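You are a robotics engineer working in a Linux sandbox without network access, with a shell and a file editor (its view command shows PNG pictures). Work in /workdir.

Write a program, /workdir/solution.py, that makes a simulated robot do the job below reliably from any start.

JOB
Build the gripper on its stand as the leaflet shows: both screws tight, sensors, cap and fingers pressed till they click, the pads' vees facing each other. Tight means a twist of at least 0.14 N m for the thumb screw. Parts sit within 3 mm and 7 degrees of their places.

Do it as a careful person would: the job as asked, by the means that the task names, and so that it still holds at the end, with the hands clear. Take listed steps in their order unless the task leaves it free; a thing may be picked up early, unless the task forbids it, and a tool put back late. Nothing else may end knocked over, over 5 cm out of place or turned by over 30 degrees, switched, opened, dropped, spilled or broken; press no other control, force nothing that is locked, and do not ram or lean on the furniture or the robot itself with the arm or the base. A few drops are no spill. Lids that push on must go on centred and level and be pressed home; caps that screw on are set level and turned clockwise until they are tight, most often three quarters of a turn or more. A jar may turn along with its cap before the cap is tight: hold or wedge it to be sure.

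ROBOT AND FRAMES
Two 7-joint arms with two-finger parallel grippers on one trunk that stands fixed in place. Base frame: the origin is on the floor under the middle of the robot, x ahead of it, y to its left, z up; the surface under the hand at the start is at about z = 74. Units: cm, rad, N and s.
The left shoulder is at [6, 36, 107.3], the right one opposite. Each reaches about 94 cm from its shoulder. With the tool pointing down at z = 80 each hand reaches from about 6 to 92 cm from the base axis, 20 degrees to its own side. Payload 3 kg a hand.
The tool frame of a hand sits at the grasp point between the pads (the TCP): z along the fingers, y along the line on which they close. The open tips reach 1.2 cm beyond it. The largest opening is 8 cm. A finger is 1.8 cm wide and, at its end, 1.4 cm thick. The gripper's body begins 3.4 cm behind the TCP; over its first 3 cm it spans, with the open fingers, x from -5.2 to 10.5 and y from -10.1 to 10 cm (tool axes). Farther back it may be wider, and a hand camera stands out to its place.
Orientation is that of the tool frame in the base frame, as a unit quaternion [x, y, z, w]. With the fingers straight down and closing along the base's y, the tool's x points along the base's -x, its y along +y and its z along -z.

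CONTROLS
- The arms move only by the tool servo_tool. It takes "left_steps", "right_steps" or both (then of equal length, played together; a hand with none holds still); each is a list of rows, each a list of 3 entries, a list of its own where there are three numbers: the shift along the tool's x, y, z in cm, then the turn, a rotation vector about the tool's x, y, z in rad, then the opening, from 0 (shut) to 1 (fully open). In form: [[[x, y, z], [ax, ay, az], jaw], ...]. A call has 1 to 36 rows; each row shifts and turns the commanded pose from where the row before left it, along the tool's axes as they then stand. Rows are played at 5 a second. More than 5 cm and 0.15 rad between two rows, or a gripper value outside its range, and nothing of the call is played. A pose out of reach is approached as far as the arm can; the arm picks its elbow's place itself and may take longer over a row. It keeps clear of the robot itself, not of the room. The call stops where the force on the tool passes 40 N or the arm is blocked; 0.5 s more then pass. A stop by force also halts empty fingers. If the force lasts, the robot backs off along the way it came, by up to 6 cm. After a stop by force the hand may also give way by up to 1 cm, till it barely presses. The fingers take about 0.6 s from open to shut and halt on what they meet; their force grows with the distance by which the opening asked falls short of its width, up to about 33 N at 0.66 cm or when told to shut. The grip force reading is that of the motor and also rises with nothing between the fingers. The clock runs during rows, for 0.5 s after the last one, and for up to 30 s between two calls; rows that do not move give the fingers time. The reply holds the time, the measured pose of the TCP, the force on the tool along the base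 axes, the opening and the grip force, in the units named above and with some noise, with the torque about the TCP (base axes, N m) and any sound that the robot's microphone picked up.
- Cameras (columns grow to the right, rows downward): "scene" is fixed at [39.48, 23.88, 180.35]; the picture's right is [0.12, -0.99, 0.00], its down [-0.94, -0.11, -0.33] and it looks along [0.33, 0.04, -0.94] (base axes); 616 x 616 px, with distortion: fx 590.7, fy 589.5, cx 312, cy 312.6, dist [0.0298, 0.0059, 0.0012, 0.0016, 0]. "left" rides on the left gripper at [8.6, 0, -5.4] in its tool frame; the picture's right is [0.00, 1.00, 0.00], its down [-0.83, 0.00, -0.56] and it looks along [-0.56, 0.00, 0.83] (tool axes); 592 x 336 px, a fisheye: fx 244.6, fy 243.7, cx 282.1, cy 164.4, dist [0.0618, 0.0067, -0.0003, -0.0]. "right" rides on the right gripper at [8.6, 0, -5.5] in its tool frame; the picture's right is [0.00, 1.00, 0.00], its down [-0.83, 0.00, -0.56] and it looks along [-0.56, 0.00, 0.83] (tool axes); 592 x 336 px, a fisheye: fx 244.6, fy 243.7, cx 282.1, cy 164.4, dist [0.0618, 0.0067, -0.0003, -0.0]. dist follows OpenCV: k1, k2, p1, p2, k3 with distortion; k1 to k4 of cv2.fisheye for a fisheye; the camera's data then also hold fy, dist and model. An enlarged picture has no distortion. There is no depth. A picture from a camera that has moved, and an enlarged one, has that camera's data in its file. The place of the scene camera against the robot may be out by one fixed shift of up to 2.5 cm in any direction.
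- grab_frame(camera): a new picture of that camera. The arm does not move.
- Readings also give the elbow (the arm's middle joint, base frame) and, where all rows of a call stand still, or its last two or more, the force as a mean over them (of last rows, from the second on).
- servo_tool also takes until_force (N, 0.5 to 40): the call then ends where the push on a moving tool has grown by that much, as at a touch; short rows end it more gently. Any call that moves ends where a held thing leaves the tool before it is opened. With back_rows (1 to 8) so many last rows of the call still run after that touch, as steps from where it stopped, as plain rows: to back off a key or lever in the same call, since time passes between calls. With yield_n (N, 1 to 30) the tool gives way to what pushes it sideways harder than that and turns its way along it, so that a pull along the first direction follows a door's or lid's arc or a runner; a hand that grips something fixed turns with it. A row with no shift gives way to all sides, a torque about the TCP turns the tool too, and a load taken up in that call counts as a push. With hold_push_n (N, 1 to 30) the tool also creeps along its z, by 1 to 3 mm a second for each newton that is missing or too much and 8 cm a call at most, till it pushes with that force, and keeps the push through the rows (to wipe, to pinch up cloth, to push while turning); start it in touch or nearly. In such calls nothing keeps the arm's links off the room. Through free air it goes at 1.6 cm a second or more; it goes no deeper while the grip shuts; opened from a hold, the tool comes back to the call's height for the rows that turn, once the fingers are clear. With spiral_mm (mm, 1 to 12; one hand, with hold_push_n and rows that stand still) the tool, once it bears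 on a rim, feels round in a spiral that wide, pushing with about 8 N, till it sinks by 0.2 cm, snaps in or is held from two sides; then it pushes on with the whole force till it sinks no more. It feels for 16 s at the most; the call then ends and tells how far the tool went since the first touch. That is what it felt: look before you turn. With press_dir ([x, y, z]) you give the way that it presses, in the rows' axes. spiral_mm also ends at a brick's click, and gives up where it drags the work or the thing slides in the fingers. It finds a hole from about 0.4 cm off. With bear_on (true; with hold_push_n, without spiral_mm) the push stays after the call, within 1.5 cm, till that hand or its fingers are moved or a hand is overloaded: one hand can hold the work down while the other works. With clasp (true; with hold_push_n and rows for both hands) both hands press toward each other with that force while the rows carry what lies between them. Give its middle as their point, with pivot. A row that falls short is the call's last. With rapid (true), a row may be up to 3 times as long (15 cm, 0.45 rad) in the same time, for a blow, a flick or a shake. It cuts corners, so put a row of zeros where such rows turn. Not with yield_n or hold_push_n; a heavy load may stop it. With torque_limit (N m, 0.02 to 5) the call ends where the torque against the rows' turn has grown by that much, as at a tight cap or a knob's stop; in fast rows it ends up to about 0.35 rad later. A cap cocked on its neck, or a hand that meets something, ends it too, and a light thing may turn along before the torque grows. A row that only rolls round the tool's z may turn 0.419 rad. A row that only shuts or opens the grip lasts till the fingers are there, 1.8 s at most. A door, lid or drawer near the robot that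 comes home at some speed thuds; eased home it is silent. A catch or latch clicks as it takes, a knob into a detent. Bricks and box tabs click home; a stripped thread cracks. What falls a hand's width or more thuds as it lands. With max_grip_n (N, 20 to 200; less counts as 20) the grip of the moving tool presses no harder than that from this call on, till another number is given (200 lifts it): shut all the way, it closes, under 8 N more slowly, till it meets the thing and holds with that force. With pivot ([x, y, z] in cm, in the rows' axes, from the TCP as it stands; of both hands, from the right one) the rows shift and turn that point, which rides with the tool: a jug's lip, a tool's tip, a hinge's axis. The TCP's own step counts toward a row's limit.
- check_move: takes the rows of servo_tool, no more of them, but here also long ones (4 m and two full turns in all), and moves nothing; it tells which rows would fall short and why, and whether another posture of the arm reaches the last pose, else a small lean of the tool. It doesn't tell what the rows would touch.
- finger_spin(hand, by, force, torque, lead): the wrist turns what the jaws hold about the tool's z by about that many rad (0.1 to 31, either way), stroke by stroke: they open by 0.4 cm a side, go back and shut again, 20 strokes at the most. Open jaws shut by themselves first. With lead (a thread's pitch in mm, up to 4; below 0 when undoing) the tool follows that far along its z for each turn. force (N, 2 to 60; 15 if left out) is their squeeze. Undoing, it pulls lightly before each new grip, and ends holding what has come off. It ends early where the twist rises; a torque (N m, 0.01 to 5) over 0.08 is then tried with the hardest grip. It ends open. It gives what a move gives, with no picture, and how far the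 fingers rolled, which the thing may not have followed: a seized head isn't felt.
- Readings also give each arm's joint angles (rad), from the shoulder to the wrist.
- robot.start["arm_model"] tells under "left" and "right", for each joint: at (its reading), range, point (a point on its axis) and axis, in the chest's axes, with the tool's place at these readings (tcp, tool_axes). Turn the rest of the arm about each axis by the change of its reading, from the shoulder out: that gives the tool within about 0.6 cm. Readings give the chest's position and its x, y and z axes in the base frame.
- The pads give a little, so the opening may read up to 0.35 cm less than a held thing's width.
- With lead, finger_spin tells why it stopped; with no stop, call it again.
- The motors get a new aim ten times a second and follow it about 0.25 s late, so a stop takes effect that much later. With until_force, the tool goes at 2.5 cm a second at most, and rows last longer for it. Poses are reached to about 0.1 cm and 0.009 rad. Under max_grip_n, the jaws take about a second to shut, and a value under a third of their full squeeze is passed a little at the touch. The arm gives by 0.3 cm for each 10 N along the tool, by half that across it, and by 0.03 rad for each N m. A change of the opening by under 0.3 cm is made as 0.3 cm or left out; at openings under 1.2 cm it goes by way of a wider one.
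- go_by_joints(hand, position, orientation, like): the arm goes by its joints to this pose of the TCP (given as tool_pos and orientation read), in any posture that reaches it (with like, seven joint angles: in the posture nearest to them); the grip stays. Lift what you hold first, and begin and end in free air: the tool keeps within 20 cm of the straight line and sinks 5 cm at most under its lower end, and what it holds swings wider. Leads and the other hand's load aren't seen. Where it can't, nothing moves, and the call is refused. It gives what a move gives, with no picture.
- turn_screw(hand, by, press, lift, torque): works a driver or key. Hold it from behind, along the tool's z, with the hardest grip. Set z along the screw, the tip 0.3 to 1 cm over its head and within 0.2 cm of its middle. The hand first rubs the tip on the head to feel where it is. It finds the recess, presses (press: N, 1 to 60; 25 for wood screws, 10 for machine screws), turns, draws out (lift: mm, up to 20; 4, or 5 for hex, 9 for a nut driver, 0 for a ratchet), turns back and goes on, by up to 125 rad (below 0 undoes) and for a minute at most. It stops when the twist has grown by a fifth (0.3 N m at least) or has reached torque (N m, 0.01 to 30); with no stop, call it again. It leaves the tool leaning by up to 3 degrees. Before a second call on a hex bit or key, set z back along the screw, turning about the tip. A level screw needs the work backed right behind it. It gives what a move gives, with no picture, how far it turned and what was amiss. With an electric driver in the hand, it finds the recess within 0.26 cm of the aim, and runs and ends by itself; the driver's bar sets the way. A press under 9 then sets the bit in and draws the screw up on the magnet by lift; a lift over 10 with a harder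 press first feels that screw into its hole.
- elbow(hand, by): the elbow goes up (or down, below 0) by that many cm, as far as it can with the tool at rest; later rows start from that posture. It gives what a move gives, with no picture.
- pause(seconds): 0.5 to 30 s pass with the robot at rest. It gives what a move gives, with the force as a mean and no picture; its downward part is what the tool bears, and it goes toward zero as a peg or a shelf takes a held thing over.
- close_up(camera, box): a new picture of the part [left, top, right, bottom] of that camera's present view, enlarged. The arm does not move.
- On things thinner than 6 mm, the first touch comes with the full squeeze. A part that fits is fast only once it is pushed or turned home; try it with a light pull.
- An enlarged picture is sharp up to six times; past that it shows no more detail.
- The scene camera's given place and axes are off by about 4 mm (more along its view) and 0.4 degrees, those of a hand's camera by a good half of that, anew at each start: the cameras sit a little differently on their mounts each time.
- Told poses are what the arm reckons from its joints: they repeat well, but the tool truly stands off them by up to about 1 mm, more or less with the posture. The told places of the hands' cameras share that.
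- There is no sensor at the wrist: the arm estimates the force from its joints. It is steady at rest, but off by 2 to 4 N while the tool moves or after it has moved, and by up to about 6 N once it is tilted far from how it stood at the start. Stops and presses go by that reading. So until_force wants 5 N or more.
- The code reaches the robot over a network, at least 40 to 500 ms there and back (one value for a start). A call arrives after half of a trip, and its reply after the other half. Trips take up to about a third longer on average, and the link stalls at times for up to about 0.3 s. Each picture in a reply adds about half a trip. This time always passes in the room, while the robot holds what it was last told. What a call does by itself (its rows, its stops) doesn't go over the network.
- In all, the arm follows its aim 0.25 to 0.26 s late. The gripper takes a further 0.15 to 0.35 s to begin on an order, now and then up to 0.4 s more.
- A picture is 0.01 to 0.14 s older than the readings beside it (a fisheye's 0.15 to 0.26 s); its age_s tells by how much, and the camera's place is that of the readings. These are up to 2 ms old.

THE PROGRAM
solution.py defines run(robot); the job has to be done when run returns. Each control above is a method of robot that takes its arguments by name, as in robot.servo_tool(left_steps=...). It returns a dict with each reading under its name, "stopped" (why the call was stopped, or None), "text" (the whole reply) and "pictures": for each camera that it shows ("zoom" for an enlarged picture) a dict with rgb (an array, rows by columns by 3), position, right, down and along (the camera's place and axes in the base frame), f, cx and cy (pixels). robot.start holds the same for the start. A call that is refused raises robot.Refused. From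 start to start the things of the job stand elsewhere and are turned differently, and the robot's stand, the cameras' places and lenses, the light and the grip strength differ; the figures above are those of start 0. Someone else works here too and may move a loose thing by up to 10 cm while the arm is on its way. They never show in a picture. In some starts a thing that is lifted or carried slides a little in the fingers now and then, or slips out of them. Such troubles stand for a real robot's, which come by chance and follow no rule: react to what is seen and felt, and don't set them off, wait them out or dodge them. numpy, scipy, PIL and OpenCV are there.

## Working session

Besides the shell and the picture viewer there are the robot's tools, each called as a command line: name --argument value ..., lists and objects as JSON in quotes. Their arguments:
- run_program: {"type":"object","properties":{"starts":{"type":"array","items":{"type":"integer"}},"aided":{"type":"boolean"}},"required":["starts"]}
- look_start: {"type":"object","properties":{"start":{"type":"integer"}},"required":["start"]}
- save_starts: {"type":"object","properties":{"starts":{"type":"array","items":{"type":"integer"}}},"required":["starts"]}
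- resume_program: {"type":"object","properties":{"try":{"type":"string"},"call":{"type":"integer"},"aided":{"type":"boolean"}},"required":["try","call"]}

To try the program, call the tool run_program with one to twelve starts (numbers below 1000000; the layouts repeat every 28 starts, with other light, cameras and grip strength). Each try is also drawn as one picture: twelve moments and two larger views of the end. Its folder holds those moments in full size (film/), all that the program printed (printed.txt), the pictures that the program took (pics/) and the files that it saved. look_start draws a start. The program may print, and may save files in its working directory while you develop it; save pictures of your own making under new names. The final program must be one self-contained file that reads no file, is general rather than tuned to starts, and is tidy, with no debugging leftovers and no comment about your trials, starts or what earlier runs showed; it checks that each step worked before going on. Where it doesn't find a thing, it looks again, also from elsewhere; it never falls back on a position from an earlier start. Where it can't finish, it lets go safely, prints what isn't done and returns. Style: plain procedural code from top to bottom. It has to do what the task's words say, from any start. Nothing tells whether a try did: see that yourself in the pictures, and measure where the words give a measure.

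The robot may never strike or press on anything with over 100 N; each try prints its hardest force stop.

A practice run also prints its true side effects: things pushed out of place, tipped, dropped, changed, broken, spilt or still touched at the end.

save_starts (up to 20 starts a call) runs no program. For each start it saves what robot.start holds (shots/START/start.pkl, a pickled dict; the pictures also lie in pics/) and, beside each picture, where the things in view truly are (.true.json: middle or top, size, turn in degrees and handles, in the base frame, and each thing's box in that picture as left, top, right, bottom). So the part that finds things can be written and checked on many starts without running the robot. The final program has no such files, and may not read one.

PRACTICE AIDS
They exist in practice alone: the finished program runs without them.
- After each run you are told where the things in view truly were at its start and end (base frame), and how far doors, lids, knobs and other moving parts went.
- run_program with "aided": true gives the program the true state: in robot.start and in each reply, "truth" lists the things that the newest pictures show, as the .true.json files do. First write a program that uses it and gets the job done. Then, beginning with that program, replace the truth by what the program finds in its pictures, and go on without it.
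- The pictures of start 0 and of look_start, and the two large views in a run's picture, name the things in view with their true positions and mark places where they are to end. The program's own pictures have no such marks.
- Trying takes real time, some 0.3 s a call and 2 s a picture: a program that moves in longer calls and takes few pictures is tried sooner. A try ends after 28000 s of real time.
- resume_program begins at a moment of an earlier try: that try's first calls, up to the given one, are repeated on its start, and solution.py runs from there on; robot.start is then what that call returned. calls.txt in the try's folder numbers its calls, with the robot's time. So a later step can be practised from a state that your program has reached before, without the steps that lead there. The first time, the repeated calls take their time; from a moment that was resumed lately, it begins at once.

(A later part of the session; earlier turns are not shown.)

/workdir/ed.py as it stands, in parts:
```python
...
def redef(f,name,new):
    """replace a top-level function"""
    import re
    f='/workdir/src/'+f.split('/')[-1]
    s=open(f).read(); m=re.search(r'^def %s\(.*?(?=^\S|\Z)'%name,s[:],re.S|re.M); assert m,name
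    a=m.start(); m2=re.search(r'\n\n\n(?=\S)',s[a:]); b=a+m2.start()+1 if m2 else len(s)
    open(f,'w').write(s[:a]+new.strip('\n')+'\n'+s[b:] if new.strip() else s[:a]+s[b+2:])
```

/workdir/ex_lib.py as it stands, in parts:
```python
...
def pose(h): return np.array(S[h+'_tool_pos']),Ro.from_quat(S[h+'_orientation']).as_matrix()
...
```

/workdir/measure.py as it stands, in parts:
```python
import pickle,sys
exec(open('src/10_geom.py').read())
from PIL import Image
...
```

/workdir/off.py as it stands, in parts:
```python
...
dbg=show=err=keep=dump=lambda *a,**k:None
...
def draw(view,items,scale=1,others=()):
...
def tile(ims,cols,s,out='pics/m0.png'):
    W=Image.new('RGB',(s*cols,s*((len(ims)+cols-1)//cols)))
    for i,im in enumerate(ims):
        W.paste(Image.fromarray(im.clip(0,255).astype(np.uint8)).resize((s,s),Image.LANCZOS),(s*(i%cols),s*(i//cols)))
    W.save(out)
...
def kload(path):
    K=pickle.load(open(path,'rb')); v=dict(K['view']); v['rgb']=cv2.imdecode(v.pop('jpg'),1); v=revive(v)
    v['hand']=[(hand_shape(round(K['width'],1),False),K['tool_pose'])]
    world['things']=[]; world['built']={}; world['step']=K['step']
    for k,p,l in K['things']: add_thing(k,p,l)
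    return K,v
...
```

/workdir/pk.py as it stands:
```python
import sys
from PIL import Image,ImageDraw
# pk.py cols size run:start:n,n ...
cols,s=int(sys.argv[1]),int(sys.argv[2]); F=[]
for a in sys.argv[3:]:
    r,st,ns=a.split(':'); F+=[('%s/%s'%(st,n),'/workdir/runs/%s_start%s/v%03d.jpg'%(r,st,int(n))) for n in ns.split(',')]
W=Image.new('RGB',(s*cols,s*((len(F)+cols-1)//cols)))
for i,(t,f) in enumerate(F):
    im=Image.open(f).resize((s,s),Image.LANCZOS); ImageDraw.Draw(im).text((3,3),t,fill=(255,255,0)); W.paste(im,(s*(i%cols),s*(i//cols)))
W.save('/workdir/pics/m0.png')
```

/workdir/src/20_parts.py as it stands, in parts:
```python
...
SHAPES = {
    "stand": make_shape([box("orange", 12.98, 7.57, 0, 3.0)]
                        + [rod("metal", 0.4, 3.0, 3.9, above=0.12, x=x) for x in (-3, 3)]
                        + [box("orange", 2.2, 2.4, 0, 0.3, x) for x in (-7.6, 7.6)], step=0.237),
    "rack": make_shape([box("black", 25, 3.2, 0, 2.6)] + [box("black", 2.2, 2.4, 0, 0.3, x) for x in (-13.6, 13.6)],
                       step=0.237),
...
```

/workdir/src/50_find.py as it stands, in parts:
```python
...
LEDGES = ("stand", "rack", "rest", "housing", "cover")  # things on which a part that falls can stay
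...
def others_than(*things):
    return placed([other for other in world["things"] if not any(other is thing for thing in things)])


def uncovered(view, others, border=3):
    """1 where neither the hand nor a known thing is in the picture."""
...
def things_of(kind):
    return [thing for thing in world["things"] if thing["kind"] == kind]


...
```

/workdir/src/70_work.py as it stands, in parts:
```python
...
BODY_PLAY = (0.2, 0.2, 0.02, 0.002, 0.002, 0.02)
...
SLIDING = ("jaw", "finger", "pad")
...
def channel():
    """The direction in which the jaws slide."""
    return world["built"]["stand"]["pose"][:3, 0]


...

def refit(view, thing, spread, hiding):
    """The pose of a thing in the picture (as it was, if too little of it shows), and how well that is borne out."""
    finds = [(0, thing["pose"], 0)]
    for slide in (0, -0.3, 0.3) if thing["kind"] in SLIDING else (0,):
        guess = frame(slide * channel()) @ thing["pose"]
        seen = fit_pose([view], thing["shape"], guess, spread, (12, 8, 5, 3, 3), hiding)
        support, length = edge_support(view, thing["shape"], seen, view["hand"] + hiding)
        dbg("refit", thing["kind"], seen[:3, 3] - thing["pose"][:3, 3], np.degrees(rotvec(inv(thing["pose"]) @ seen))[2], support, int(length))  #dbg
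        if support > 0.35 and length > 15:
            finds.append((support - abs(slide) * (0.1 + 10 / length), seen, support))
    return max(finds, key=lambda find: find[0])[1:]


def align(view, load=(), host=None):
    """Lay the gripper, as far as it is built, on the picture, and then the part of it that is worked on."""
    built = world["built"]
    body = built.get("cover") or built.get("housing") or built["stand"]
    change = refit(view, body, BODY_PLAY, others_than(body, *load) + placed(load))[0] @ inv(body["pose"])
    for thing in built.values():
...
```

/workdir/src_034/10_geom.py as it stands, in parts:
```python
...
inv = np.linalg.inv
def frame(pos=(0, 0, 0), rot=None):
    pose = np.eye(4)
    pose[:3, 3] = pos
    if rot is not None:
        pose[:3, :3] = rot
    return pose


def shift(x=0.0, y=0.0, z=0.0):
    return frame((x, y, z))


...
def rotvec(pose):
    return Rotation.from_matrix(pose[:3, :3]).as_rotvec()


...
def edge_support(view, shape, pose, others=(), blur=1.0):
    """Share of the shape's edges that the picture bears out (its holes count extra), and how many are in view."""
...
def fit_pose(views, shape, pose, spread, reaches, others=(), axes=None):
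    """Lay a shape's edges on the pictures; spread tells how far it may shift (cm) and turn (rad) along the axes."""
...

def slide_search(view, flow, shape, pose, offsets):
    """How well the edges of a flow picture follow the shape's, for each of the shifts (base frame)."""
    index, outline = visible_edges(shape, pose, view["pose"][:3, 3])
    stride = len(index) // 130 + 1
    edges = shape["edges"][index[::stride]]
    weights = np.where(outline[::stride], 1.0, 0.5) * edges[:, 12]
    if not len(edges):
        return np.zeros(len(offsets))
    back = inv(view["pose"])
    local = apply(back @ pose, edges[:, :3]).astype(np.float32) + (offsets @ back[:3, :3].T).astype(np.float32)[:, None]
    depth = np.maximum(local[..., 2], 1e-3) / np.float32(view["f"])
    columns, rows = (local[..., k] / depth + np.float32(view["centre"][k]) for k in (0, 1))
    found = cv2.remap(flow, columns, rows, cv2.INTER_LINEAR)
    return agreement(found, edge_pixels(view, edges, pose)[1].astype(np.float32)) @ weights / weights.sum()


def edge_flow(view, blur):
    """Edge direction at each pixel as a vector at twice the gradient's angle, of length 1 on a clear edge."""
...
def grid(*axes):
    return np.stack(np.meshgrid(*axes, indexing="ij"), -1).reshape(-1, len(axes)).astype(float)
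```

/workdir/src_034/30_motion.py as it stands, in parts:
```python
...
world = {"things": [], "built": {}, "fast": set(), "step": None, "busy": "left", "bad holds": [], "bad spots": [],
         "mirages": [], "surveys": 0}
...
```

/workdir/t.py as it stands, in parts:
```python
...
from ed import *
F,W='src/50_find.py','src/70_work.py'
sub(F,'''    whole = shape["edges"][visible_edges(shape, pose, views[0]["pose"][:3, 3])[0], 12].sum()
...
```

View /workdir/pics/m0.png

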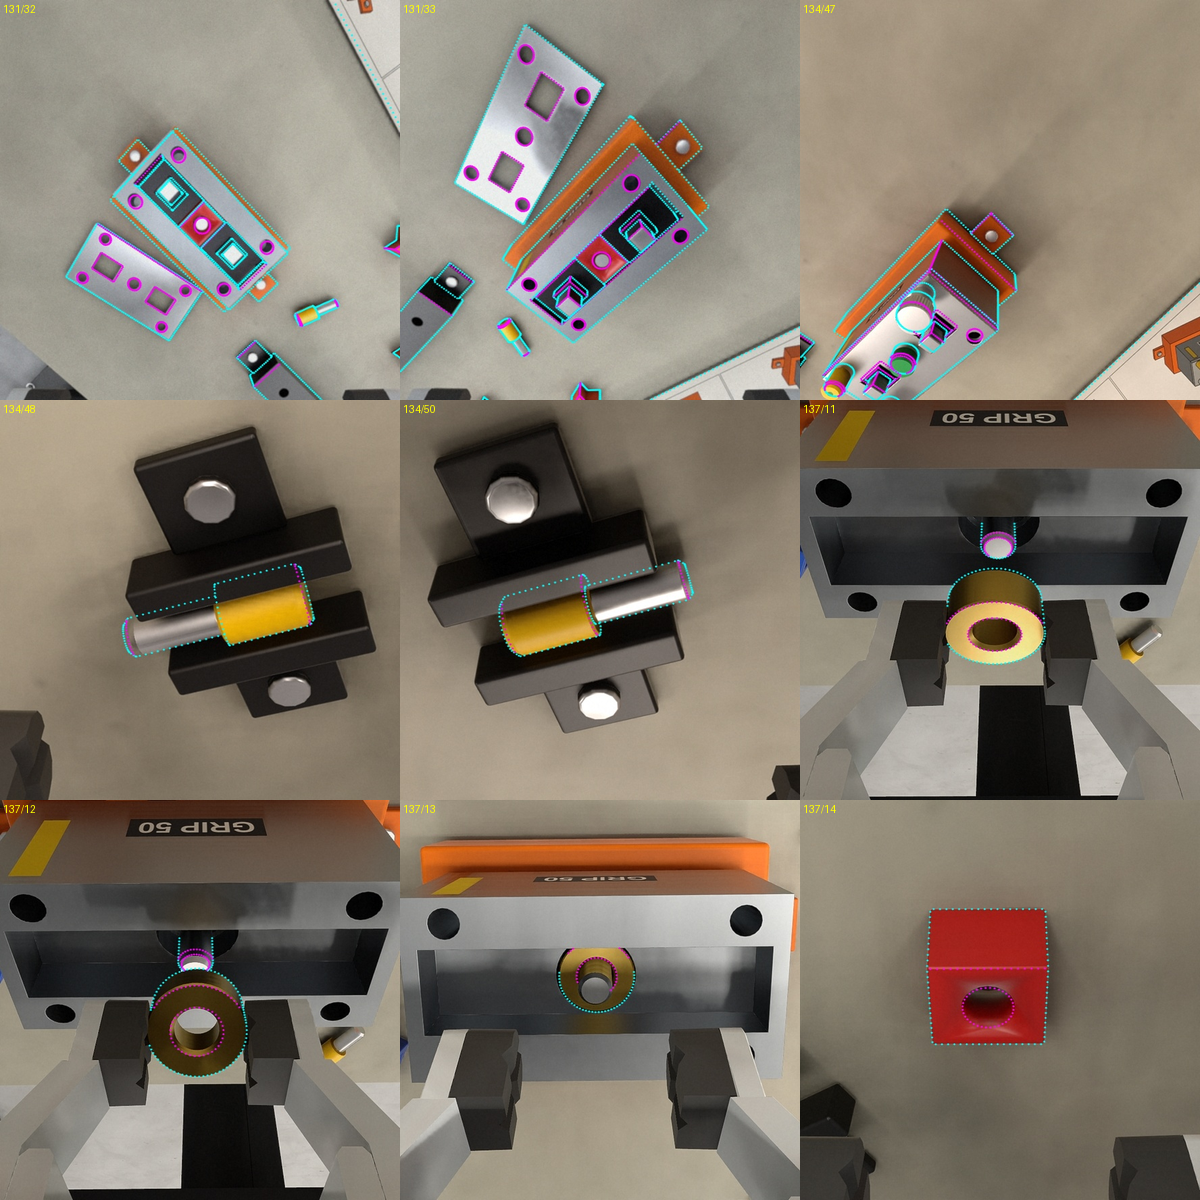

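```bash
cd /workdir; cut -c1-150 runs/035_start137/log.txt | sed -n '176,290p' | grep -v "at part\|width\|entry\|missing\|refit jaw\|in seat\|look " | head -60; python3 pk.py 3 400 035:137:15,16,17,21,35,37,40,43,45
```

```text
267:44 spiral [ .12 -.23 1.1 ] [-4.9 -1. 5.6] ['the right went: [.03, -.27, -.36]']
270:44 in hand [-.23 .01 -.07] ray 0 -11.05 (.13 .35) TRUE None
270:44 refit housing [ .04 -.02 .03] .03 .69 124
270:45 !! SETBACK the jaw sits too badly in the fingers [72. 8.34 85.93]
279:46 >> jaw right (jaw 0 2.80 x 0 0)
288:47 in hand [0. .01 .01] ray 0 .71 (.50 .50) TRUE None
288:47 refit housing [ .01 -.13 .01] .26 .61 209
290:48 down [.05 .03 1.32] [-.1 -1.3 0. ] ['row 3 (right hand): FORCE']
291:48 spiral [-.1 -.18 -.05] [ 1. -1.4 2.2] ['the right went: [-.16, -.21, -1.37]', 'row 4 (right hand): SANK']
294:48 refit housing [-.08 .03 -.01] .34 .61 284
294:48 confirm jaw .78 0 [-.03 -.21 -0. ] TRUE None
294:49 >> cover left (cover -4 .30 y 0 0)
303:50 in hand [-.02 -.05 -.07] ray 0 .14 (.72 .72) TRUE None
303:50 refit housing [-.08 -0. -.01] .02 .34 166
305:51 down [ .03 -.08 -.06] [-.1 -1.2 2.2] []
308:51 refit cover [-.01 .08 -.04] -.07 1.02 265
308:51 refit cover [ 0. -.01 -.01] -.01 1.03 267
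308:51 confirm cover .96 0 [ 0. -.01 -0. ] TRUE None
308:52 >> screw left (screw 0 3.35 y 0 66)
310:53 >> screw left (screw 0 3.35 y 0 66)
316:54 sighting .11 [ .9 -.01 2.01]
318:54 in hand [-.01 -0. -.04] ray 0 .38 (.26 .26) TRUE None
318:54 refit cover [ .01 .06 -0. ] .03 1.08 71
321:55 down [ .01 -.02 .89] [-1.6 -.5 -1.8] ['row 4 (left hand): FORCE']
325:55 refit cover [-.04 -.11 -.01] .14 1.07 120
325:55 refit screw [ .05 -.26 .01] .04 .55 96
325:55 refit screw [-.03 -.03 0. ] .01 .20 93
325:55 refit screw [-.03 -.03 0. ] .01 .15 92
325:55 confirm screw .38 .70 [ .04 -.29 0. ] TRUE None
328:56 spin [-.08 -.24 -.46] ['fingers rolled: 18.5', 'strokes: 7']
329:56 spin [-.1 -.24 -.67] ['fingers rolled: 15.708', 'strokes: 6']
330:56 spin [-.07 -.23 -.66] ['fingers rolled: .209', 'strokes: 2', 'stopped: TIGHT']
336:56 refit cover [-.05 0. -0. ] -1.53 .59 122
336:56 refit screw [-.02 -.03 -0. ] .04 .43 94
336:56 refit screw [ .02 -.23 0. ] -.01 .50 93
336:56 refit screw [ .04 -.42 .01] .01 .66 94
336:56 confirm screw .43 .70 [-.05 -0. -0. ] TRUE None
336:57 !! SETBACK the screw does not get tight [73.96 .77 88.12]
342:59 >> screw left (screw 0 3.35 y 0 68)
344:60 !! SETBACK the screw is not where it was [58.92 -4.31 80.11]
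350:62 >> screw right (screw 0 3.35 y 0 60)
357:63 sighting .11 [ 1.11 -.01 1.9 ]
359:63 in hand [-0. -.02 .01] ray 0 .18 (.43 .43) TRUE None
359:63 refit cover [.13 .11 0. ] .38 .55 49
362:64 down [-.13 .24 1.86] [-1.8 0. -1.3] ['row 2 (right hand): FORCE']
363:64 spiral [-.74 .7 1.26] [-2.6 -2.7 .5] ['the right went: [-.59, .54, -.57]', 'row 4 (right hand): SANK']
364:64 sighting .11 [ 1.12 -.01 1.9 ]
366:64 in hand [-0. -.01 -0. ] ray 0 .27 (-.02 .04) TRUE None
366:64 refit cover [.03 .01 0. ] -.10 .56 51
369:65 down [-.07 .01 1.8 ] [-2.5 -1.9 .9] ['row 2 (right hand): FORCE']
370:65 spiral [-.26 -.32 1.24] [-2.8 -3. 1.1] ['the right went: [-.23, -.38, -.56]', 'row 4 (right hand): SANK']
371:65 sighting .11 [ 1.12 -.01 1.89]
373:65 in hand [-0. -0. -.02] ray 0 .20 (.05 .07) TRUE None
373:65 refit cover [ .01 -.03 0. ] .35 .47 50
376:66 down [ .14 -.07 1.84] [-1.5 -2.4 .6] ['row 3 (right hand): FORCE']
377:66 spiral [ .25 -.09 1.83] [-3.5 2.7 5.7] ['the right went: [.13, -.06, .01]']
378:66 !! SETBACK the screw does not go in [73.91 1.14 86.63]
388:66 gone screw .01
388:68 refit screw [ .01 -.41 0. ] .04 .81 58
388:68 refit screw [ .02 -.4 0. ] .02 .81 58
```

View /workdir/pics/m0.png

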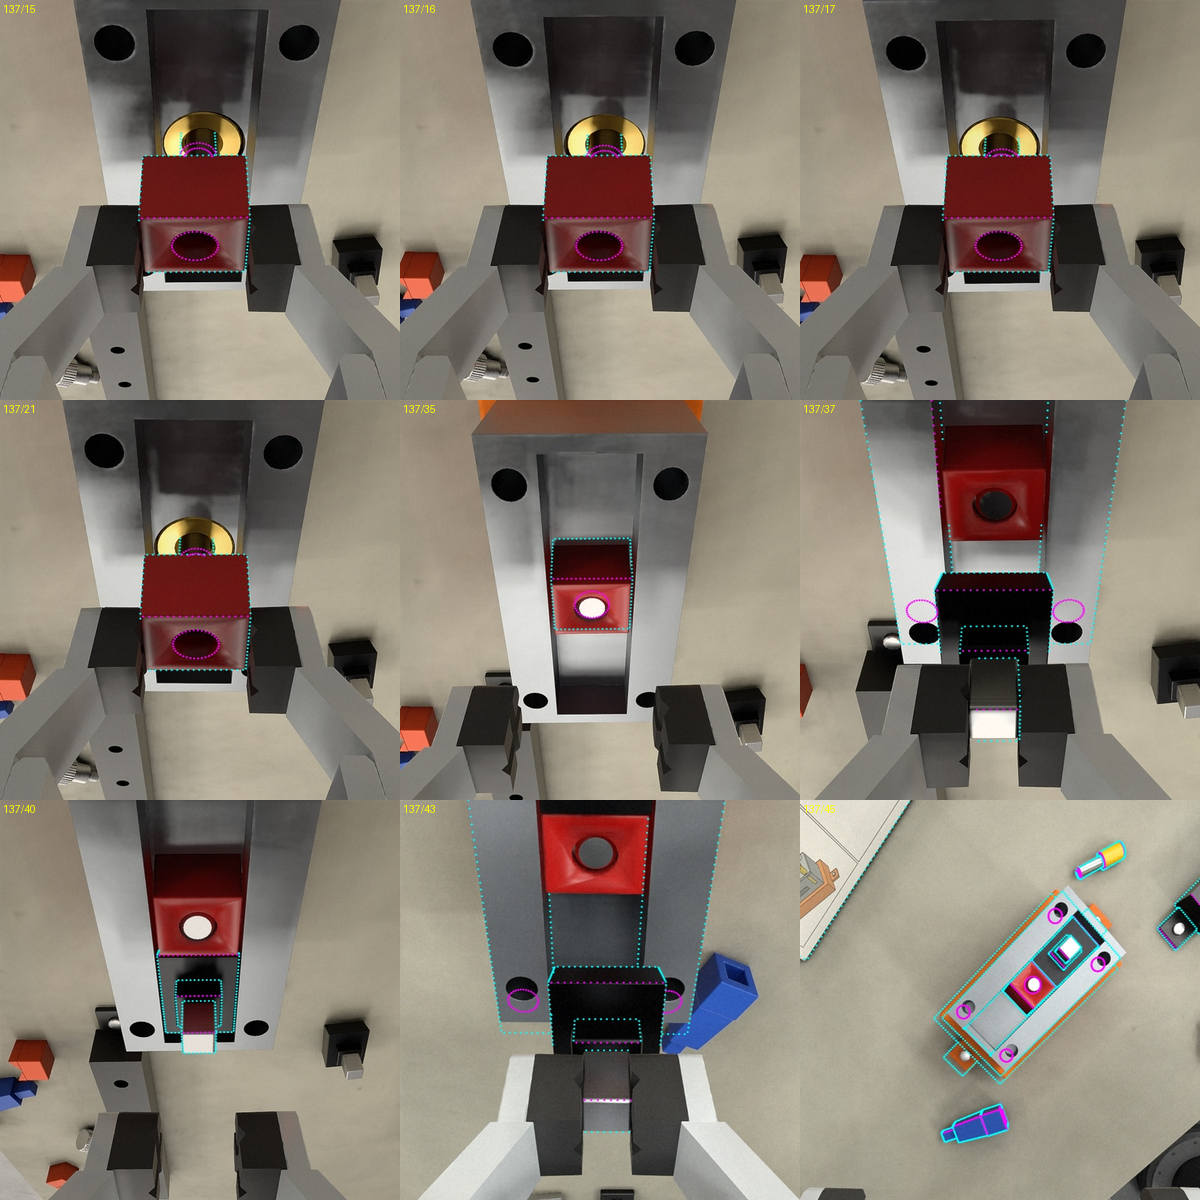

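```bash
cd /workdir; cat > /tmp/f.py <<'EOF'
exec(open('off.py').read())
ims=[]
for f in sorted(glob.glob('runs/035_start137/k_[hs]*'),key=lambda f:f.split('_')[-2])[1:34]:
    K,v=kload(f)
    H=things_of('housing')
    if not H: continue
    H=H[0]; hid=others_than(H)+[(SHAPES[K['kind']],K['pose'])]
    R=[]
    for dy in np.arange(-.8,.81,.2):
        p=fit_pose([v],H['shape'],shift(y=dy)@H['pose'],BODY_PLAY,(12,8,5,3,3),hid); s,l=edge_support(v,H['shape'],p,v['hand']+hid); R.append((s,p,dy))
    s,p,dy=max(R,key=lambda r:r[0])
    print(f[-15:-4],K['kind'],v['camera'],'est',H['pose'][:3,3],'local',R[4][1][:3,3],'%.2f'%R[4][0],'best',p[:3,3],'%.2f'%s)
    if f.split('_')[-2] in('091','100','106','135'): ims.append(draw(v,[(H['shape'],R[4][1])],1,hid))
tile(ims,4,400)
EOF
python3 /tmp/f.py
```

```text
_hand_060_5 piston left est [71.95  4.97 76.95] local [71.94  5.1  76.93] 0.78 best [71.95  5.1  76.94] 0.79
_seat_065_6 piston left est [71.9   5.06 76.9 ] local [71.89  5.06 76.89] 0.81 best [71.89  5.06 76.89] 0.81
hand_079_10 bush left est [71.9   5.06 76.9 ] local [71.9   5.03 76.9 ] 0.81 best [71.9   5.03 76.9 ] 0.81
hand_084_11 bush left est [71.9   5.03 76.9 ] local [71.9   5.03 76.92] 0.83 best [71.9   5.03 76.92] 0.83
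seat_091_12 bush left est [71.95  5.14 76.86] local [71.94  5.13 76.82] 0.78 best [71.94  5.13 76.82] 0.78
hand_100_14 wedge left est [71.95  5.14 76.86] local [71.93  5.35 76.88] 0.73 best [71.93  4.92 76.9 ] 0.88
hand_106_15 wedge left est [71.93  5.35 76.89] local [71.93  5.4  76.91] 0.72 best [71.93  4.93 76.92] 0.87
hand_113_16 wedge left est [71.93  5.4  76.91] local [71.89  5.4  76.91] 0.66 best [71.9   4.93 76.92] 0.85
hand_135_20 wedge left est [71.89  5.4  76.91] local [71.87  5.39 76.9 ] 0.66 best [71.87  4.91 76.91] 0.86
hand_141_21 wedge left est [71.87  5.39 76.9 ] local [71.85  5.4  76.91] 0.71 best [71.85  4.94 76.91] 0.87
hand_148_22 wedge left est [71.85  5.4  76.91] local [71.9   5.39 76.91] 0.64 best [71.9   4.93 76.92] 0.86
hand_170_26 wedge left est [71.9   5.39 76.91] local [71.85  5.55 76.88] 0.67 best [71.85  5.   76.86] 0.84
hand_176_27 wedge left est [71.84  5.55 76.88] local [71.83  5.4  76.91] 0.68 best [71.83  4.91 76.91] 0.86
hand_183_28 wedge left est [71.83  5.41 76.91] local [71.94  5.4  76.91] 0.72 best [71.94  4.93 76.92] 0.83
hand_205_32 wedge left est [71.94  5.4  76.91] local [71.86  5.44 76.9 ] 0.65 best [71.86  4.95 76.91] 0.86
hand_211_33 wedge left est [71.86  5.44 76.9 ] local [71.93  5.41 76.92] 0.67 best [71.93  4.92 76.92] 0.84
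seat_218_34 wedge left est [71.87  5.45 76.89] local [71.87  5.45 76.88] 0.59 best [71.87  4.94 76.89] 0.84
hand_226_36 jaw left est [71.87  5.45 76.89] local [71.85  5.72 76.9 ] 0.71 best [71.85  4.87 76.91] 0.86
hand_232_37 jaw left est [71.85  5.72 76.9 ] local [71.86  5.8  76.9 ] 0.69 best [71.86  4.94 76.9 ] 0.82
hand_239_38 jaw left est [71.86  5.8  76.9 ] local [71.84  5.85 76.92] 0.71 best [71.84  4.98 76.93] 0.82
seat_245_39 jaw left est [71.86  5.65 76.9 ] local [71.86  5.63 76.88] 0.62 best [71.86  5.1  76.88] 0.78
hand_264_42 jaw right est [71.86  5.65 76.9 ] local [72.    5.63 76.92] 0.57 best [72.    5.16 76.93] 0.82
hand_270_43 jaw right est [72.    5.64 76.92] local [72.04  5.62 76.94] 0.69 best [72.04  5.09 76.95] 0.90
hand_288_46 jaw right est [72.04  5.62 76.95] local [72.05  5.49 76.96] 0.60 best [72.05  5.04 76.96] 0.85
seat_294_47 jaw right est [71.97  5.52 76.95] local [71.97  5.52 76.95] 0.60 best [71.97  5.01 76.95] 0.94
hand_303_49 cover left est [71.97  5.52 76.95] local [71.89  5.52 76.94] 0.36 best [71.89  5.   76.94] 0.96
seat_308_50 cover left est [71.96  5.61 76.91] local [72.09  5.6  76.91] 0.77 best [71.9   5.03 76.91] 0.93
hand_318_53 screw left est [71.96  5.61 76.91] local [71.96  5.61 76.91] 0.00 best [71.93  5.1  76.91] 0.96
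seat_325_54 screw left est [71.93  5.56 76.9 ] local [71.93  5.56 76.9 ] 0.00 best [71.85  4.97 76.9 ] 0.97
seat_336_55 screw left est [71.88  5.56 76.89] local [71.88  5.56 76.89] 0.00 best [71.77  5.15 76.89] 0.59
hand_359_62 screw right est [71.88  5.56 76.89] local [72.01  5.56 76.89] 0.68 best [72.02  6.36 76.89] 0.75
hand_366_63 screw right est [72.01  5.67 76.89] local [72.02  5.68 76.89] 0.82 best [72.04  6.27 76.89] 0.92
```

View /workdir/pics/m0.png

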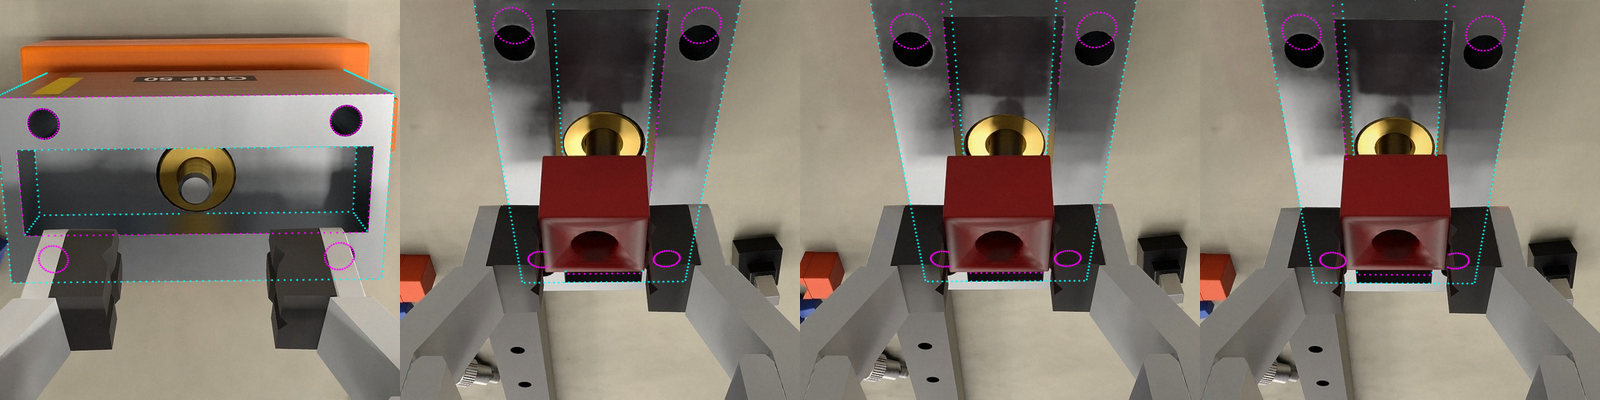

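```bash
cd /workdir; cat > /tmp/e.py <<'EOF'
import sys; sys.path.insert(0,'/workdir'); from ed import *
redef('70_work.py','refit','''
def refit(view, thing, spread, hiding):
    """The pose of a thing in the picture (as it was, if too little of it shows), and how well that is borne out."""
    shape, finds, slides = thing["shape"], [(0, thing["pose"], 0)], [np.zeros(3)]
    if thing["kind"] in SLIDING:
        slides += [-0.3 * channel(), 0.3 * channel()]
    elif thing["kind"] in LEDGES:
        offsets = grid(np.arange(-0.8, 0.81, 0.05), np.arange(-0.8, 0.81, 0.05), [0])
        scores = slide_search(view, edge_flow(view, 3) * uncovered(view, [])[..., None], shape, thing["pose"], offsets)
        slides.append(offsets[np.argmax(scores)])
    for slide in slides:
        seen = fit_pose([view], shape, frame(slide) @ thing["pose"], spread, (12, 8, 5, 3, 3), hiding)
        support, length = edge_support(view, shape, seen, view["hand"] + hiding)
        dbg("refit", thing["kind"], seen[:3, 3] - thing["pose"][:3, 3], np.degrees(rotvec(inv(thing["pose"]) @ seen))[2], support, int(length))  #dbg
        if support > 0.35 and length > 15:
            finds.append((support - np.linalg.norm(slide) * (0.1 + 10 / length), seen, support))
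    return max(finds, key=lambda find: find[0])[1:]
''')
EOF
python3 /tmp/e.py
cat > body_eval.py <<'EOF'
exec(open('off.py').read())
rng=np.random.default_rng(0); out=[]
F=sorted(sum([glob.glob('runs/%s_start*/k_[hs]*'%r) for r in sys.argv[2:]],[]))[int(sys.argv[1])::2]
for f in F:
    K,v=kload(f); B=[t for k in('cover','housing','stand') for t in things_of(k) if not t['loose']]
    if not B: continue
    if 'seat' in f and K['kind'] in('cover','housing'): continue
    B=B[0]; world['built']['stand']=things_of('stand')[0]
    hid=others_than(B)+[(SHAPES[K['kind']],K['pose'])]
    p0=fit_pose([v],B['shape'],B['pose'],BODY_PLAY,(12,8,5,3,3),hid); s0,l=edge_support(v,B['shape'],p0,v['hand']+hid)
    p1,s1=refit(v,B,BODY_PLAY,hid)
    a=rng.uniform(0,6.28); d=np.array([np.cos(a),np.sin(a),0])*rng.uniform(.2,.5)
    p2,s2=refit(v,dict(B,pose=frame(d)@B['pose']),BODY_PLAY,hid)
    e1=np.linalg.norm((p1-p0)[:2,3]); e2=np.linalg.norm((p2-p1)[:2,3]); out.append((e1,e2))
    if e1>.1 and '137' not in f: print('CHANGED',f[5:],K['kind'],B['kind'],'%.2f->%.2f'%(s0,s1),int(l),(p0-B['pose'])[:2,3],(p1-B['pose'])[:2,3],flush=True)
    elif e2>.12: print('  stuck',f[5:],K['kind'],B['kind'],'%.2f vs %.2f'%(s2,s1),int(l),d[:2],(p2-p1)[:2,3],flush=True)
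out=np.array(out); print(len(out),(out>.1).sum(0))
EOF
export OMP_NUM_THREADS=1 OPENBLAS_NUM_THREADS=1; (python3 body_eval.py 0 035 > /tmp/o0 &  python3 body_eval.py 1 035 > /tmp/o1; wait); cat /tmp/o0 /tmp/o1 | cut -c1-150 | head -60
```

```text
  stuck 035_start127/k_hand_376_60.pkl pad cover 0.88 vs 0.96 48 [-0.03 -0.25] [-0.01 -0.32]
CHANGED 035_start129/k_hand_201_33.pkl screw cover 0.80->1.01 62 [0.   0.11] [0.   0.25]
  stuck 035_start129/k_hand_371_59.pkl finger cover 0.90 vs 1.25 20 [-0.43 -0.08] [-0.18 -0.  ]
  stuck 035_start129/k_hand_408_66.pkl pad cover 0.68 vs 0.78 61 [-0.36  0.22] [-0.   0.2]
  stuck 035_start129/k_seat_413_67.pkl pad cover 0.78 vs 0.89 76 [-0.04  0.36] [-0.    0.36]
  stuck 035_start130/k_hand_397_64.pkl pad cover 0.44 vs 0.77 68 [-0.18  0.27] [-0.91  0.02]
  stuck 035_start131/k_hand_171_25.pkl jaw housing 0.69 vs 0.80 162 [0.43 0.12] [0.   0.89]
  stuck 035_start132/k_hand_386_56.pkl finger cover 0.73 vs 1.11 40 [ 0.26 -0.24] [ 0.   -0.47]
  stuck 035_start132/k_seat_395_58.pkl finger cover 0.82 vs 0.74 155 [-0.35 -0.14] [-0.12  0.  ]
  stuck 035_start133/k_hand_136_22.pkl screw cover 1.07 vs 0.84 51 [ 0.37 -0.05] [-0.13  0.01]
  stuck 035_start136/k_hand_388_61.pkl pad cover 0.75 vs 0.89 53 [ 0.3  -0.23] [-0.01 -0.5 ]
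  stuck 035_start136/k_seat_420_66.pkl pad cover 0.84 vs 0.84 150 [0.17 0.43] [0.01 0.17]
  stuck 035_start137/k_hand_239_38.pkl jaw housing 0.82 vs 0.71 157 [ 0.09 -0.36] [-0.   -0.87]
  stuck 035_start137/k_hand_270_43.pkl jaw housing 0.74 vs 0.90 119 [0.06 0.36] [0.01 0.88]
  stuck 035_start137/k_hand_359_62.pkl screw cover 0.72 vs 0.55 49 [-0.08 -0.39] [-0.01 -0.64]
  stuck 035_start137/k_hand_373_64.pkl screw cover 0.46 vs 0.45 51 [-0.17 -0.14] [-0.11 -0.1 ]
  stuck 035_start137/k_hand_430_71.pkl screw cover 0.37 vs 0.79 161 [0.01 0.37] [0.01 0.89]
  stuck 035_start137/k_hand_475_79.pkl screw cover 0.35 vs 0.00 33 [ 0.22 -0.11] [ 0.63 -0.62]
  stuck 035_start137/k_hand_505_84.pkl screw cover 0.35 vs 0.47 154 [-0.35 -0.22] [-0.03 -1.39]
  stuck 035_start137/k_seat_516_86.pkl screw cover 0.00 vs 0.00 205 [ 0.16 -0.34] [ 0.16 -0.34]
  stuck 035_start137/k_seat_539_92.pkl screw cover 0.00 vs 0.00 214 [-0.27  0.04] [-0.27  0.04]
  stuck 035_start137/k_seat_543_94.pkl screw cover 0.00 vs 0.00 201 [0.18 0.09] [0.18 0.09]
  stuck 035_start138/k_seat_423_62.pkl pad cover 0.83 vs 0.91 96 [0.14 0.46] [0.06 0.18]
201 [14 25]
  stuck 035_start127/k_hand_177_29.pkl screw cover 0.70 vs 1.08 54 [-0.33 -0.26] [-0.02 -0.46]
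  stuck 035_start127/k_hand_390_63.pkl pad cover 0.94 vs 0.93 93 [-0.03 -0.25] [-0.   -0.23]
  stuck 035_start129/k_hand_337_54.pkl finger cover 0.55 vs 1.00 58 [ 0.02 -0.35] [ 0.   -0.35]
  stuck 035_start130/k_hand_317_51.pkl finger cover 0.60 vs 0.87 27 [-0.04 -0.2 ] [-0.02 -0.25]
CHANGED 035_start130/k_seat_371_59.pkl finger cover 0.75->0.81 149 [-0. -0.] [-0.11  0.  ]
  stuck 035_start132/k_hand_135_20.pkl jaw housing 0.54 vs 0.83 213 [0.35 0.19] [0.13 0.06]
  stuck 035_start132/k_hand_406_60.pkl pad cover 0.81 vs 0.89 55 [-0.49  0.04] [-0.   -0.51]
  stuck 035_start132/k_seat_411_61.pkl pad cover 0.85 vs 0.89 75 [ 0.38 -0.19] [ 0.   -0.27]
  stuck 035_start134/k_hand_048_2.pkl housing stand 0.79 vs 0.76 99 [0.27 0.17] [0.12 0.  ]
  stuck 035_start135/k_hand_377_61.pkl finger cover 0.63 vs 1.08 45 [ 0.43 -0.02] [0.13 0.  ]
  stuck 035_start135/k_seat_386_63.pkl finger cover 0.74 vs 0.81 148 [0.26 0.31] [ 0.12 -0.  ]
  stuck 035_start137/k_hand_468_78.pkl screw cover 0.43 vs 0.54 50 [0.01 0.37] [-0.   0.5]
  stuck 035_start137/k_seat_513_85.pkl screw cover 0.00 vs 0.00 218 [ 0.16 -0.34] [ 0.16 -0.34]
  stuck 035_start137/k_seat_517_87.pkl screw cover 0.00 vs 0.00 202 [-0.27  0.04] [-0.27  0.04]
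  stuck 035_start137/k_seat_542_93.pkl screw cover 0.35 vs 0.00 197 [0.18 0.09] [ 1.06 -0.1 ]
  stuck 035_start138/k_hand_074_3.pkl housing stand 0.72 vs 0.76 97 [-0.23 -0.12] [-0.14 -0.  ]
  stuck 035_start138/k_hand_335_48.pkl finger cover 0.61 vs 1.03 43 [-0.33 -0.04] [-0.3  -0.01]
  stuck 035_start138/k_seat_397_58.pkl pad cover 0.86 vs 0.91 75 [-0.   -0.23] [ 0.01 -0.22]
199 [17 17]
```

```bash
cd /workdir; cat > /tmp/e.py <<'EOF'
import sys; sys.path.insert(0,'/workdir'); from ed import *
sub('70_work.py','''        scores = slide_search(view, edge_flow(view, 3) * uncovered(view, [])[..., None], shape, thing["pose"], offsets)
        slides.append(offsets[np.argmax(scores)])
''','''        free = uncovered(view, [(other, pose) for other, pose in hiding if pose[2, 3] > thing["pose"][2, 3] - 2])
        scores = slide_search(view, edge_flow(view, 3) * free[..., None], shape, thing["pose"], offsets)
        slides.append(offsets[np.argmax(scores - 0.05 * np.linalg.norm(offsets, axis=1))])
''')
EOF
python3 /tmp/e.py; export OMP_NUM_THREADS=1 OPENBLAS_NUM_THREADS=1; (python3 body_eval.py 0 035 > /tmp/o0 &  python3 body_eval.py 1 035 > /tmp/o1; wait); cat /tmp/o0 /tmp/o1 | grep -v "start137/k_..*_[345][0-9][0-9]_" | cut -c1-150 | head -60
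```

```text
  stuck 035_start127/k_hand_376_60.pkl pad cover 0.88 vs 0.96 48 [-0.03 -0.25] [-0.01 -0.32]
  stuck 035_start127/k_seat_342_54.pkl finger cover 0.63 vs 0.86 99 [-0.16 -0.36] [-0.   -0.35]
  stuck 035_start128/k_hand_319_48.pkl finger cover 0.83 vs 1.28 32 [0.06 0.38] [0.01 0.39]
  stuck 035_start129/k_hand_201_33.pkl screw cover 1.01 vs 0.80 62 [-0.36 -0.34] [0.   0.15]
  stuck 035_start129/k_hand_371_59.pkl finger cover 0.90 vs 1.25 20 [-0.43 -0.08] [-0.18 -0.  ]
  stuck 035_start129/k_hand_408_66.pkl pad cover 0.68 vs 0.78 61 [-0.36  0.22] [-0.   0.2]
  stuck 035_start129/k_seat_413_67.pkl pad cover 0.78 vs 0.89 76 [-0.04  0.36] [-0.    0.36]
CHANGED 035_start130/k_seat_304_49.pkl sensor cover 0.62->0.84 166 [-0.  0.] [ 0.17 -0.  ]
  stuck 035_start130/k_seat_327_53.pkl finger cover 0.77 vs 0.94 95 [ 0.16 -0.35] [-0.01 -0.32]
  stuck 035_start132/k_hand_386_56.pkl finger cover 0.73 vs 1.11 40 [ 0.26 -0.24] [ 0.   -0.47]
CHANGED 035_start132/k_seat_395_58.pkl finger cover 0.74->0.83 155 [ 0. -0.] [-0.12 -0.  ]
  stuck 035_start134/k_hand_158_26.pkl screw cover 1.00 vs 1.04 62 [0.14 0.42] [0.1  0.07]
  stuck 035_start136/k_hand_147_21.pkl jaw housing 0.68 vs 0.73 99 [-0.17  0.14] [-0.15  0.05]
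  stuck 035_start136/k_hand_388_61.pkl pad cover 0.70 vs 0.89 53 [ 0.3  -0.23] [-0.01 -0.79]
  stuck 035_start136/k_seat_420_66.pkl pad cover 0.84 vs 0.84 150 [0.17 0.43] [0.01 0.17]
  stuck 035_start137/k_hand_239_38.pkl jaw housing 0.82 vs 0.71 157 [ 0.09 -0.36] [-0.   -0.87]
  stuck 035_start137/k_hand_270_43.pkl jaw housing 0.74 vs 0.90 119 [0.06 0.36] [0.01 0.88]
201 [15 23]
  stuck 035_start127/k_hand_177_29.pkl screw cover 0.70 vs 1.08 54 [-0.33 -0.26] [-0.02 -0.46]
  stuck 035_start127/k_hand_390_63.pkl pad cover 0.94 vs 0.93 93 [-0.03 -0.25] [-0.   -0.23]
  stuck 035_start128/k_seat_347_53.pkl pad cover 0.69 vs 0.73 145 [0.15 0.46] [0.   0.19]
  stuck 035_start130/k_hand_317_51.pkl finger cover 0.60 vs 0.87 27 [-0.04 -0.2 ] [-0.02 -0.25]
  stuck 035_start132/k_hand_350_51.pkl finger cover 0.87 vs 1.12 37 [-0.24  0.22] [-0.13  0.01]
  stuck 035_start132/k_hand_406_60.pkl pad cover 0.76 vs 0.89 55 [-0.49  0.04] [-0.01  0.32]
  stuck 035_start132/k_seat_411_61.pkl pad cover 0.85 vs 0.89 75 [ 0.38 -0.19] [ 0.   -0.27]
  stuck 035_start134/k_hand_048_2.pkl housing stand 0.79 vs 0.76 99 [0.27 0.17] [0.12 0.  ]
  stuck 035_start135/k_hand_377_61.pkl finger cover 0.63 vs 1.08 45 [ 0.43 -0.02] [0.13 0.  ]
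  stuck 035_start135/k_seat_355_58.pkl finger cover 0.60 vs 0.84 102 [-0.02 -0.46] [-0.01 -0.52]
  stuck 035_start135/k_seat_386_63.pkl finger cover 0.74 vs 0.81 148 [0.26 0.31] [ 0.12 -0.  ]
  stuck 035_start137/k_hand_264_42.pkl jaw housing 0.59 vs 0.81 147 [0.24 0.4 ] [0.   0.88]
  stuck 035_start138/k_hand_335_48.pkl finger cover 0.61 vs 1.03 43 [-0.33 -0.04] [-0.3  -0.01]
  stuck 035_start138/k_seat_397_58.pkl pad cover 0.86 vs 0.91 75 [-0.   -0.23] [ 0.01 -0.22]
199 [16 19]
```

```bash
cd /workdir; cat > /tmp/e.py <<'EOF'
import sys; sys.path.insert(0,'/workdir'); from ed import *
sub('10_geom.py','def slide_search(view, flow, shape, pose, offsets):','def slide_search(view, flow, shape, pose, offsets, samples=130):')
sub('10_geom.py','stride = len(index) // 130 + 1','stride = len(index) // samples + 1')
sub('70_work.py','''shape, thing["pose"], offsets)
        slides.append(offsets[np.argmax(scores - 0.05 * np.linalg.norm(offsets, axis=1))])''','''shape, thing["pose"], offsets, 1000)
        slides.append(offsets[np.argmax(scores * (1 - 0.2 * np.linalg.norm(offsets, axis=1)))])''')
EOF
python3 /tmp/e.py; export OMP_NUM_THREADS=1 OPENBLAS_NUM_THREADS=1; (python3 body_eval.py 0 035 > /tmp/o0 &  python3 body_eval.py 1 035 > /tmp/o1; wait); cat /tmp/o0 /tmp/o1 | grep -v "start137/k_..*_[345][0-9][0-9]_" | cut -c1-150 | head -60
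```

```text
CHANGED 035_start129/k_hand_201_33.pkl screw cover 0.80->1.01 62 [0.   0.11] [0.   0.25]
  stuck 035_start129/k_hand_371_59.pkl finger cover 0.90 vs 1.25 20 [-0.43 -0.08] [-0.18 -0.  ]
  stuck 035_start129/k_hand_408_66.pkl pad cover 0.68 vs 0.78 61 [-0.36  0.22] [-0.   0.2]
  stuck 035_start129/k_seat_413_67.pkl pad cover 0.78 vs 0.89 76 [-0.04  0.36] [-0.    0.36]
CHANGED 035_start130/k_seat_304_49.pkl sensor cover 0.62->0.84 166 [-0.  0.] [ 0.17 -0.  ]
  stuck 035_start132/k_seat_395_58.pkl finger cover 0.82 vs 0.74 155 [-0.35 -0.14] [-0.12  0.  ]
  stuck 035_start134/k_hand_158_26.pkl screw cover 1.00 vs 1.04 62 [0.14 0.42] [0.1  0.08]
  stuck 035_start136/k_hand_094_12.pkl wedge housing 0.80 vs 0.90 171 [-0.12  0.41] [-0.    0.48]
  stuck 035_start136/k_hand_388_61.pkl pad cover 0.72 vs 0.89 53 [ 0.3  -0.23] [-0.01 -0.79]
  stuck 035_start136/k_seat_420_66.pkl pad cover 0.84 vs 0.84 150 [0.17 0.43] [0.01 0.17]
  stuck 035_start137/k_hand_226_36.pkl jaw housing 0.71 vs 0.86 152 [0.24 0.4 ] [0.   0.86]
  stuck 035_start137/k_hand_239_38.pkl jaw housing 0.82 vs 0.71 157 [ 0.09 -0.36] [-0.   -0.87]
  stuck 035_start137/k_hand_270_43.pkl jaw housing 0.74 vs 0.90 119 [0.06 0.36] [0.01 0.88]
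  stuck 035_start138/k_seat_423_62.pkl pad cover 0.83 vs 0.91 96 [0.14 0.46] [0.06 0.18]
201 [16 20]
  stuck 035_start127/k_hand_390_63.pkl pad cover 0.94 vs 0.93 93 [-0.03 -0.25] [-0.   -0.23]
  stuck 035_start130/k_hand_317_51.pkl finger cover 0.60 vs 0.87 27 [-0.04 -0.2 ] [-0.02 -0.25]
CHANGED 035_start130/k_seat_371_59.pkl finger cover 0.75->0.81 149 [-0. -0.] [-0.11  0.  ]
  stuck 035_start132/k_hand_350_51.pkl finger cover 0.87 vs 1.12 37 [-0.24  0.22] [-0.13  0.01]
  stuck 035_start132/k_hand_406_60.pkl pad cover 0.76 vs 0.89 55 [-0.49  0.04] [-0.01  0.32]
  stuck 035_start132/k_seat_411_61.pkl pad cover 0.85 vs 0.89 75 [ 0.38 -0.19] [ 0.   -0.27]
  stuck 035_start134/k_hand_048_2.pkl housing stand 0.79 vs 0.76 99 [0.27 0.17] [0.12 0.  ]
  stuck 035_start135/k_hand_377_61.pkl finger cover 0.63 vs 1.08 45 [ 0.43 -0.02] [0.13 0.  ]
  stuck 035_start135/k_seat_355_58.pkl finger cover 0.60 vs 0.84 102 [-0.02 -0.46] [-0.01 -0.52]
  stuck 035_start137/k_hand_264_42.pkl jaw housing 0.59 vs 0.81 147 [0.24 0.4 ] [0.   0.89]
  stuck 035_start138/k_hand_335_48.pkl finger cover 0.61 vs 1.03 43 [-0.33 -0.04] [-0.3  -0.01]
  stuck 035_start138/k_seat_397_58.pkl pad cover 0.86 vs 0.91 75 [-0.   -0.23] [ 0.01 -0.22]
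199 [17 16]
```

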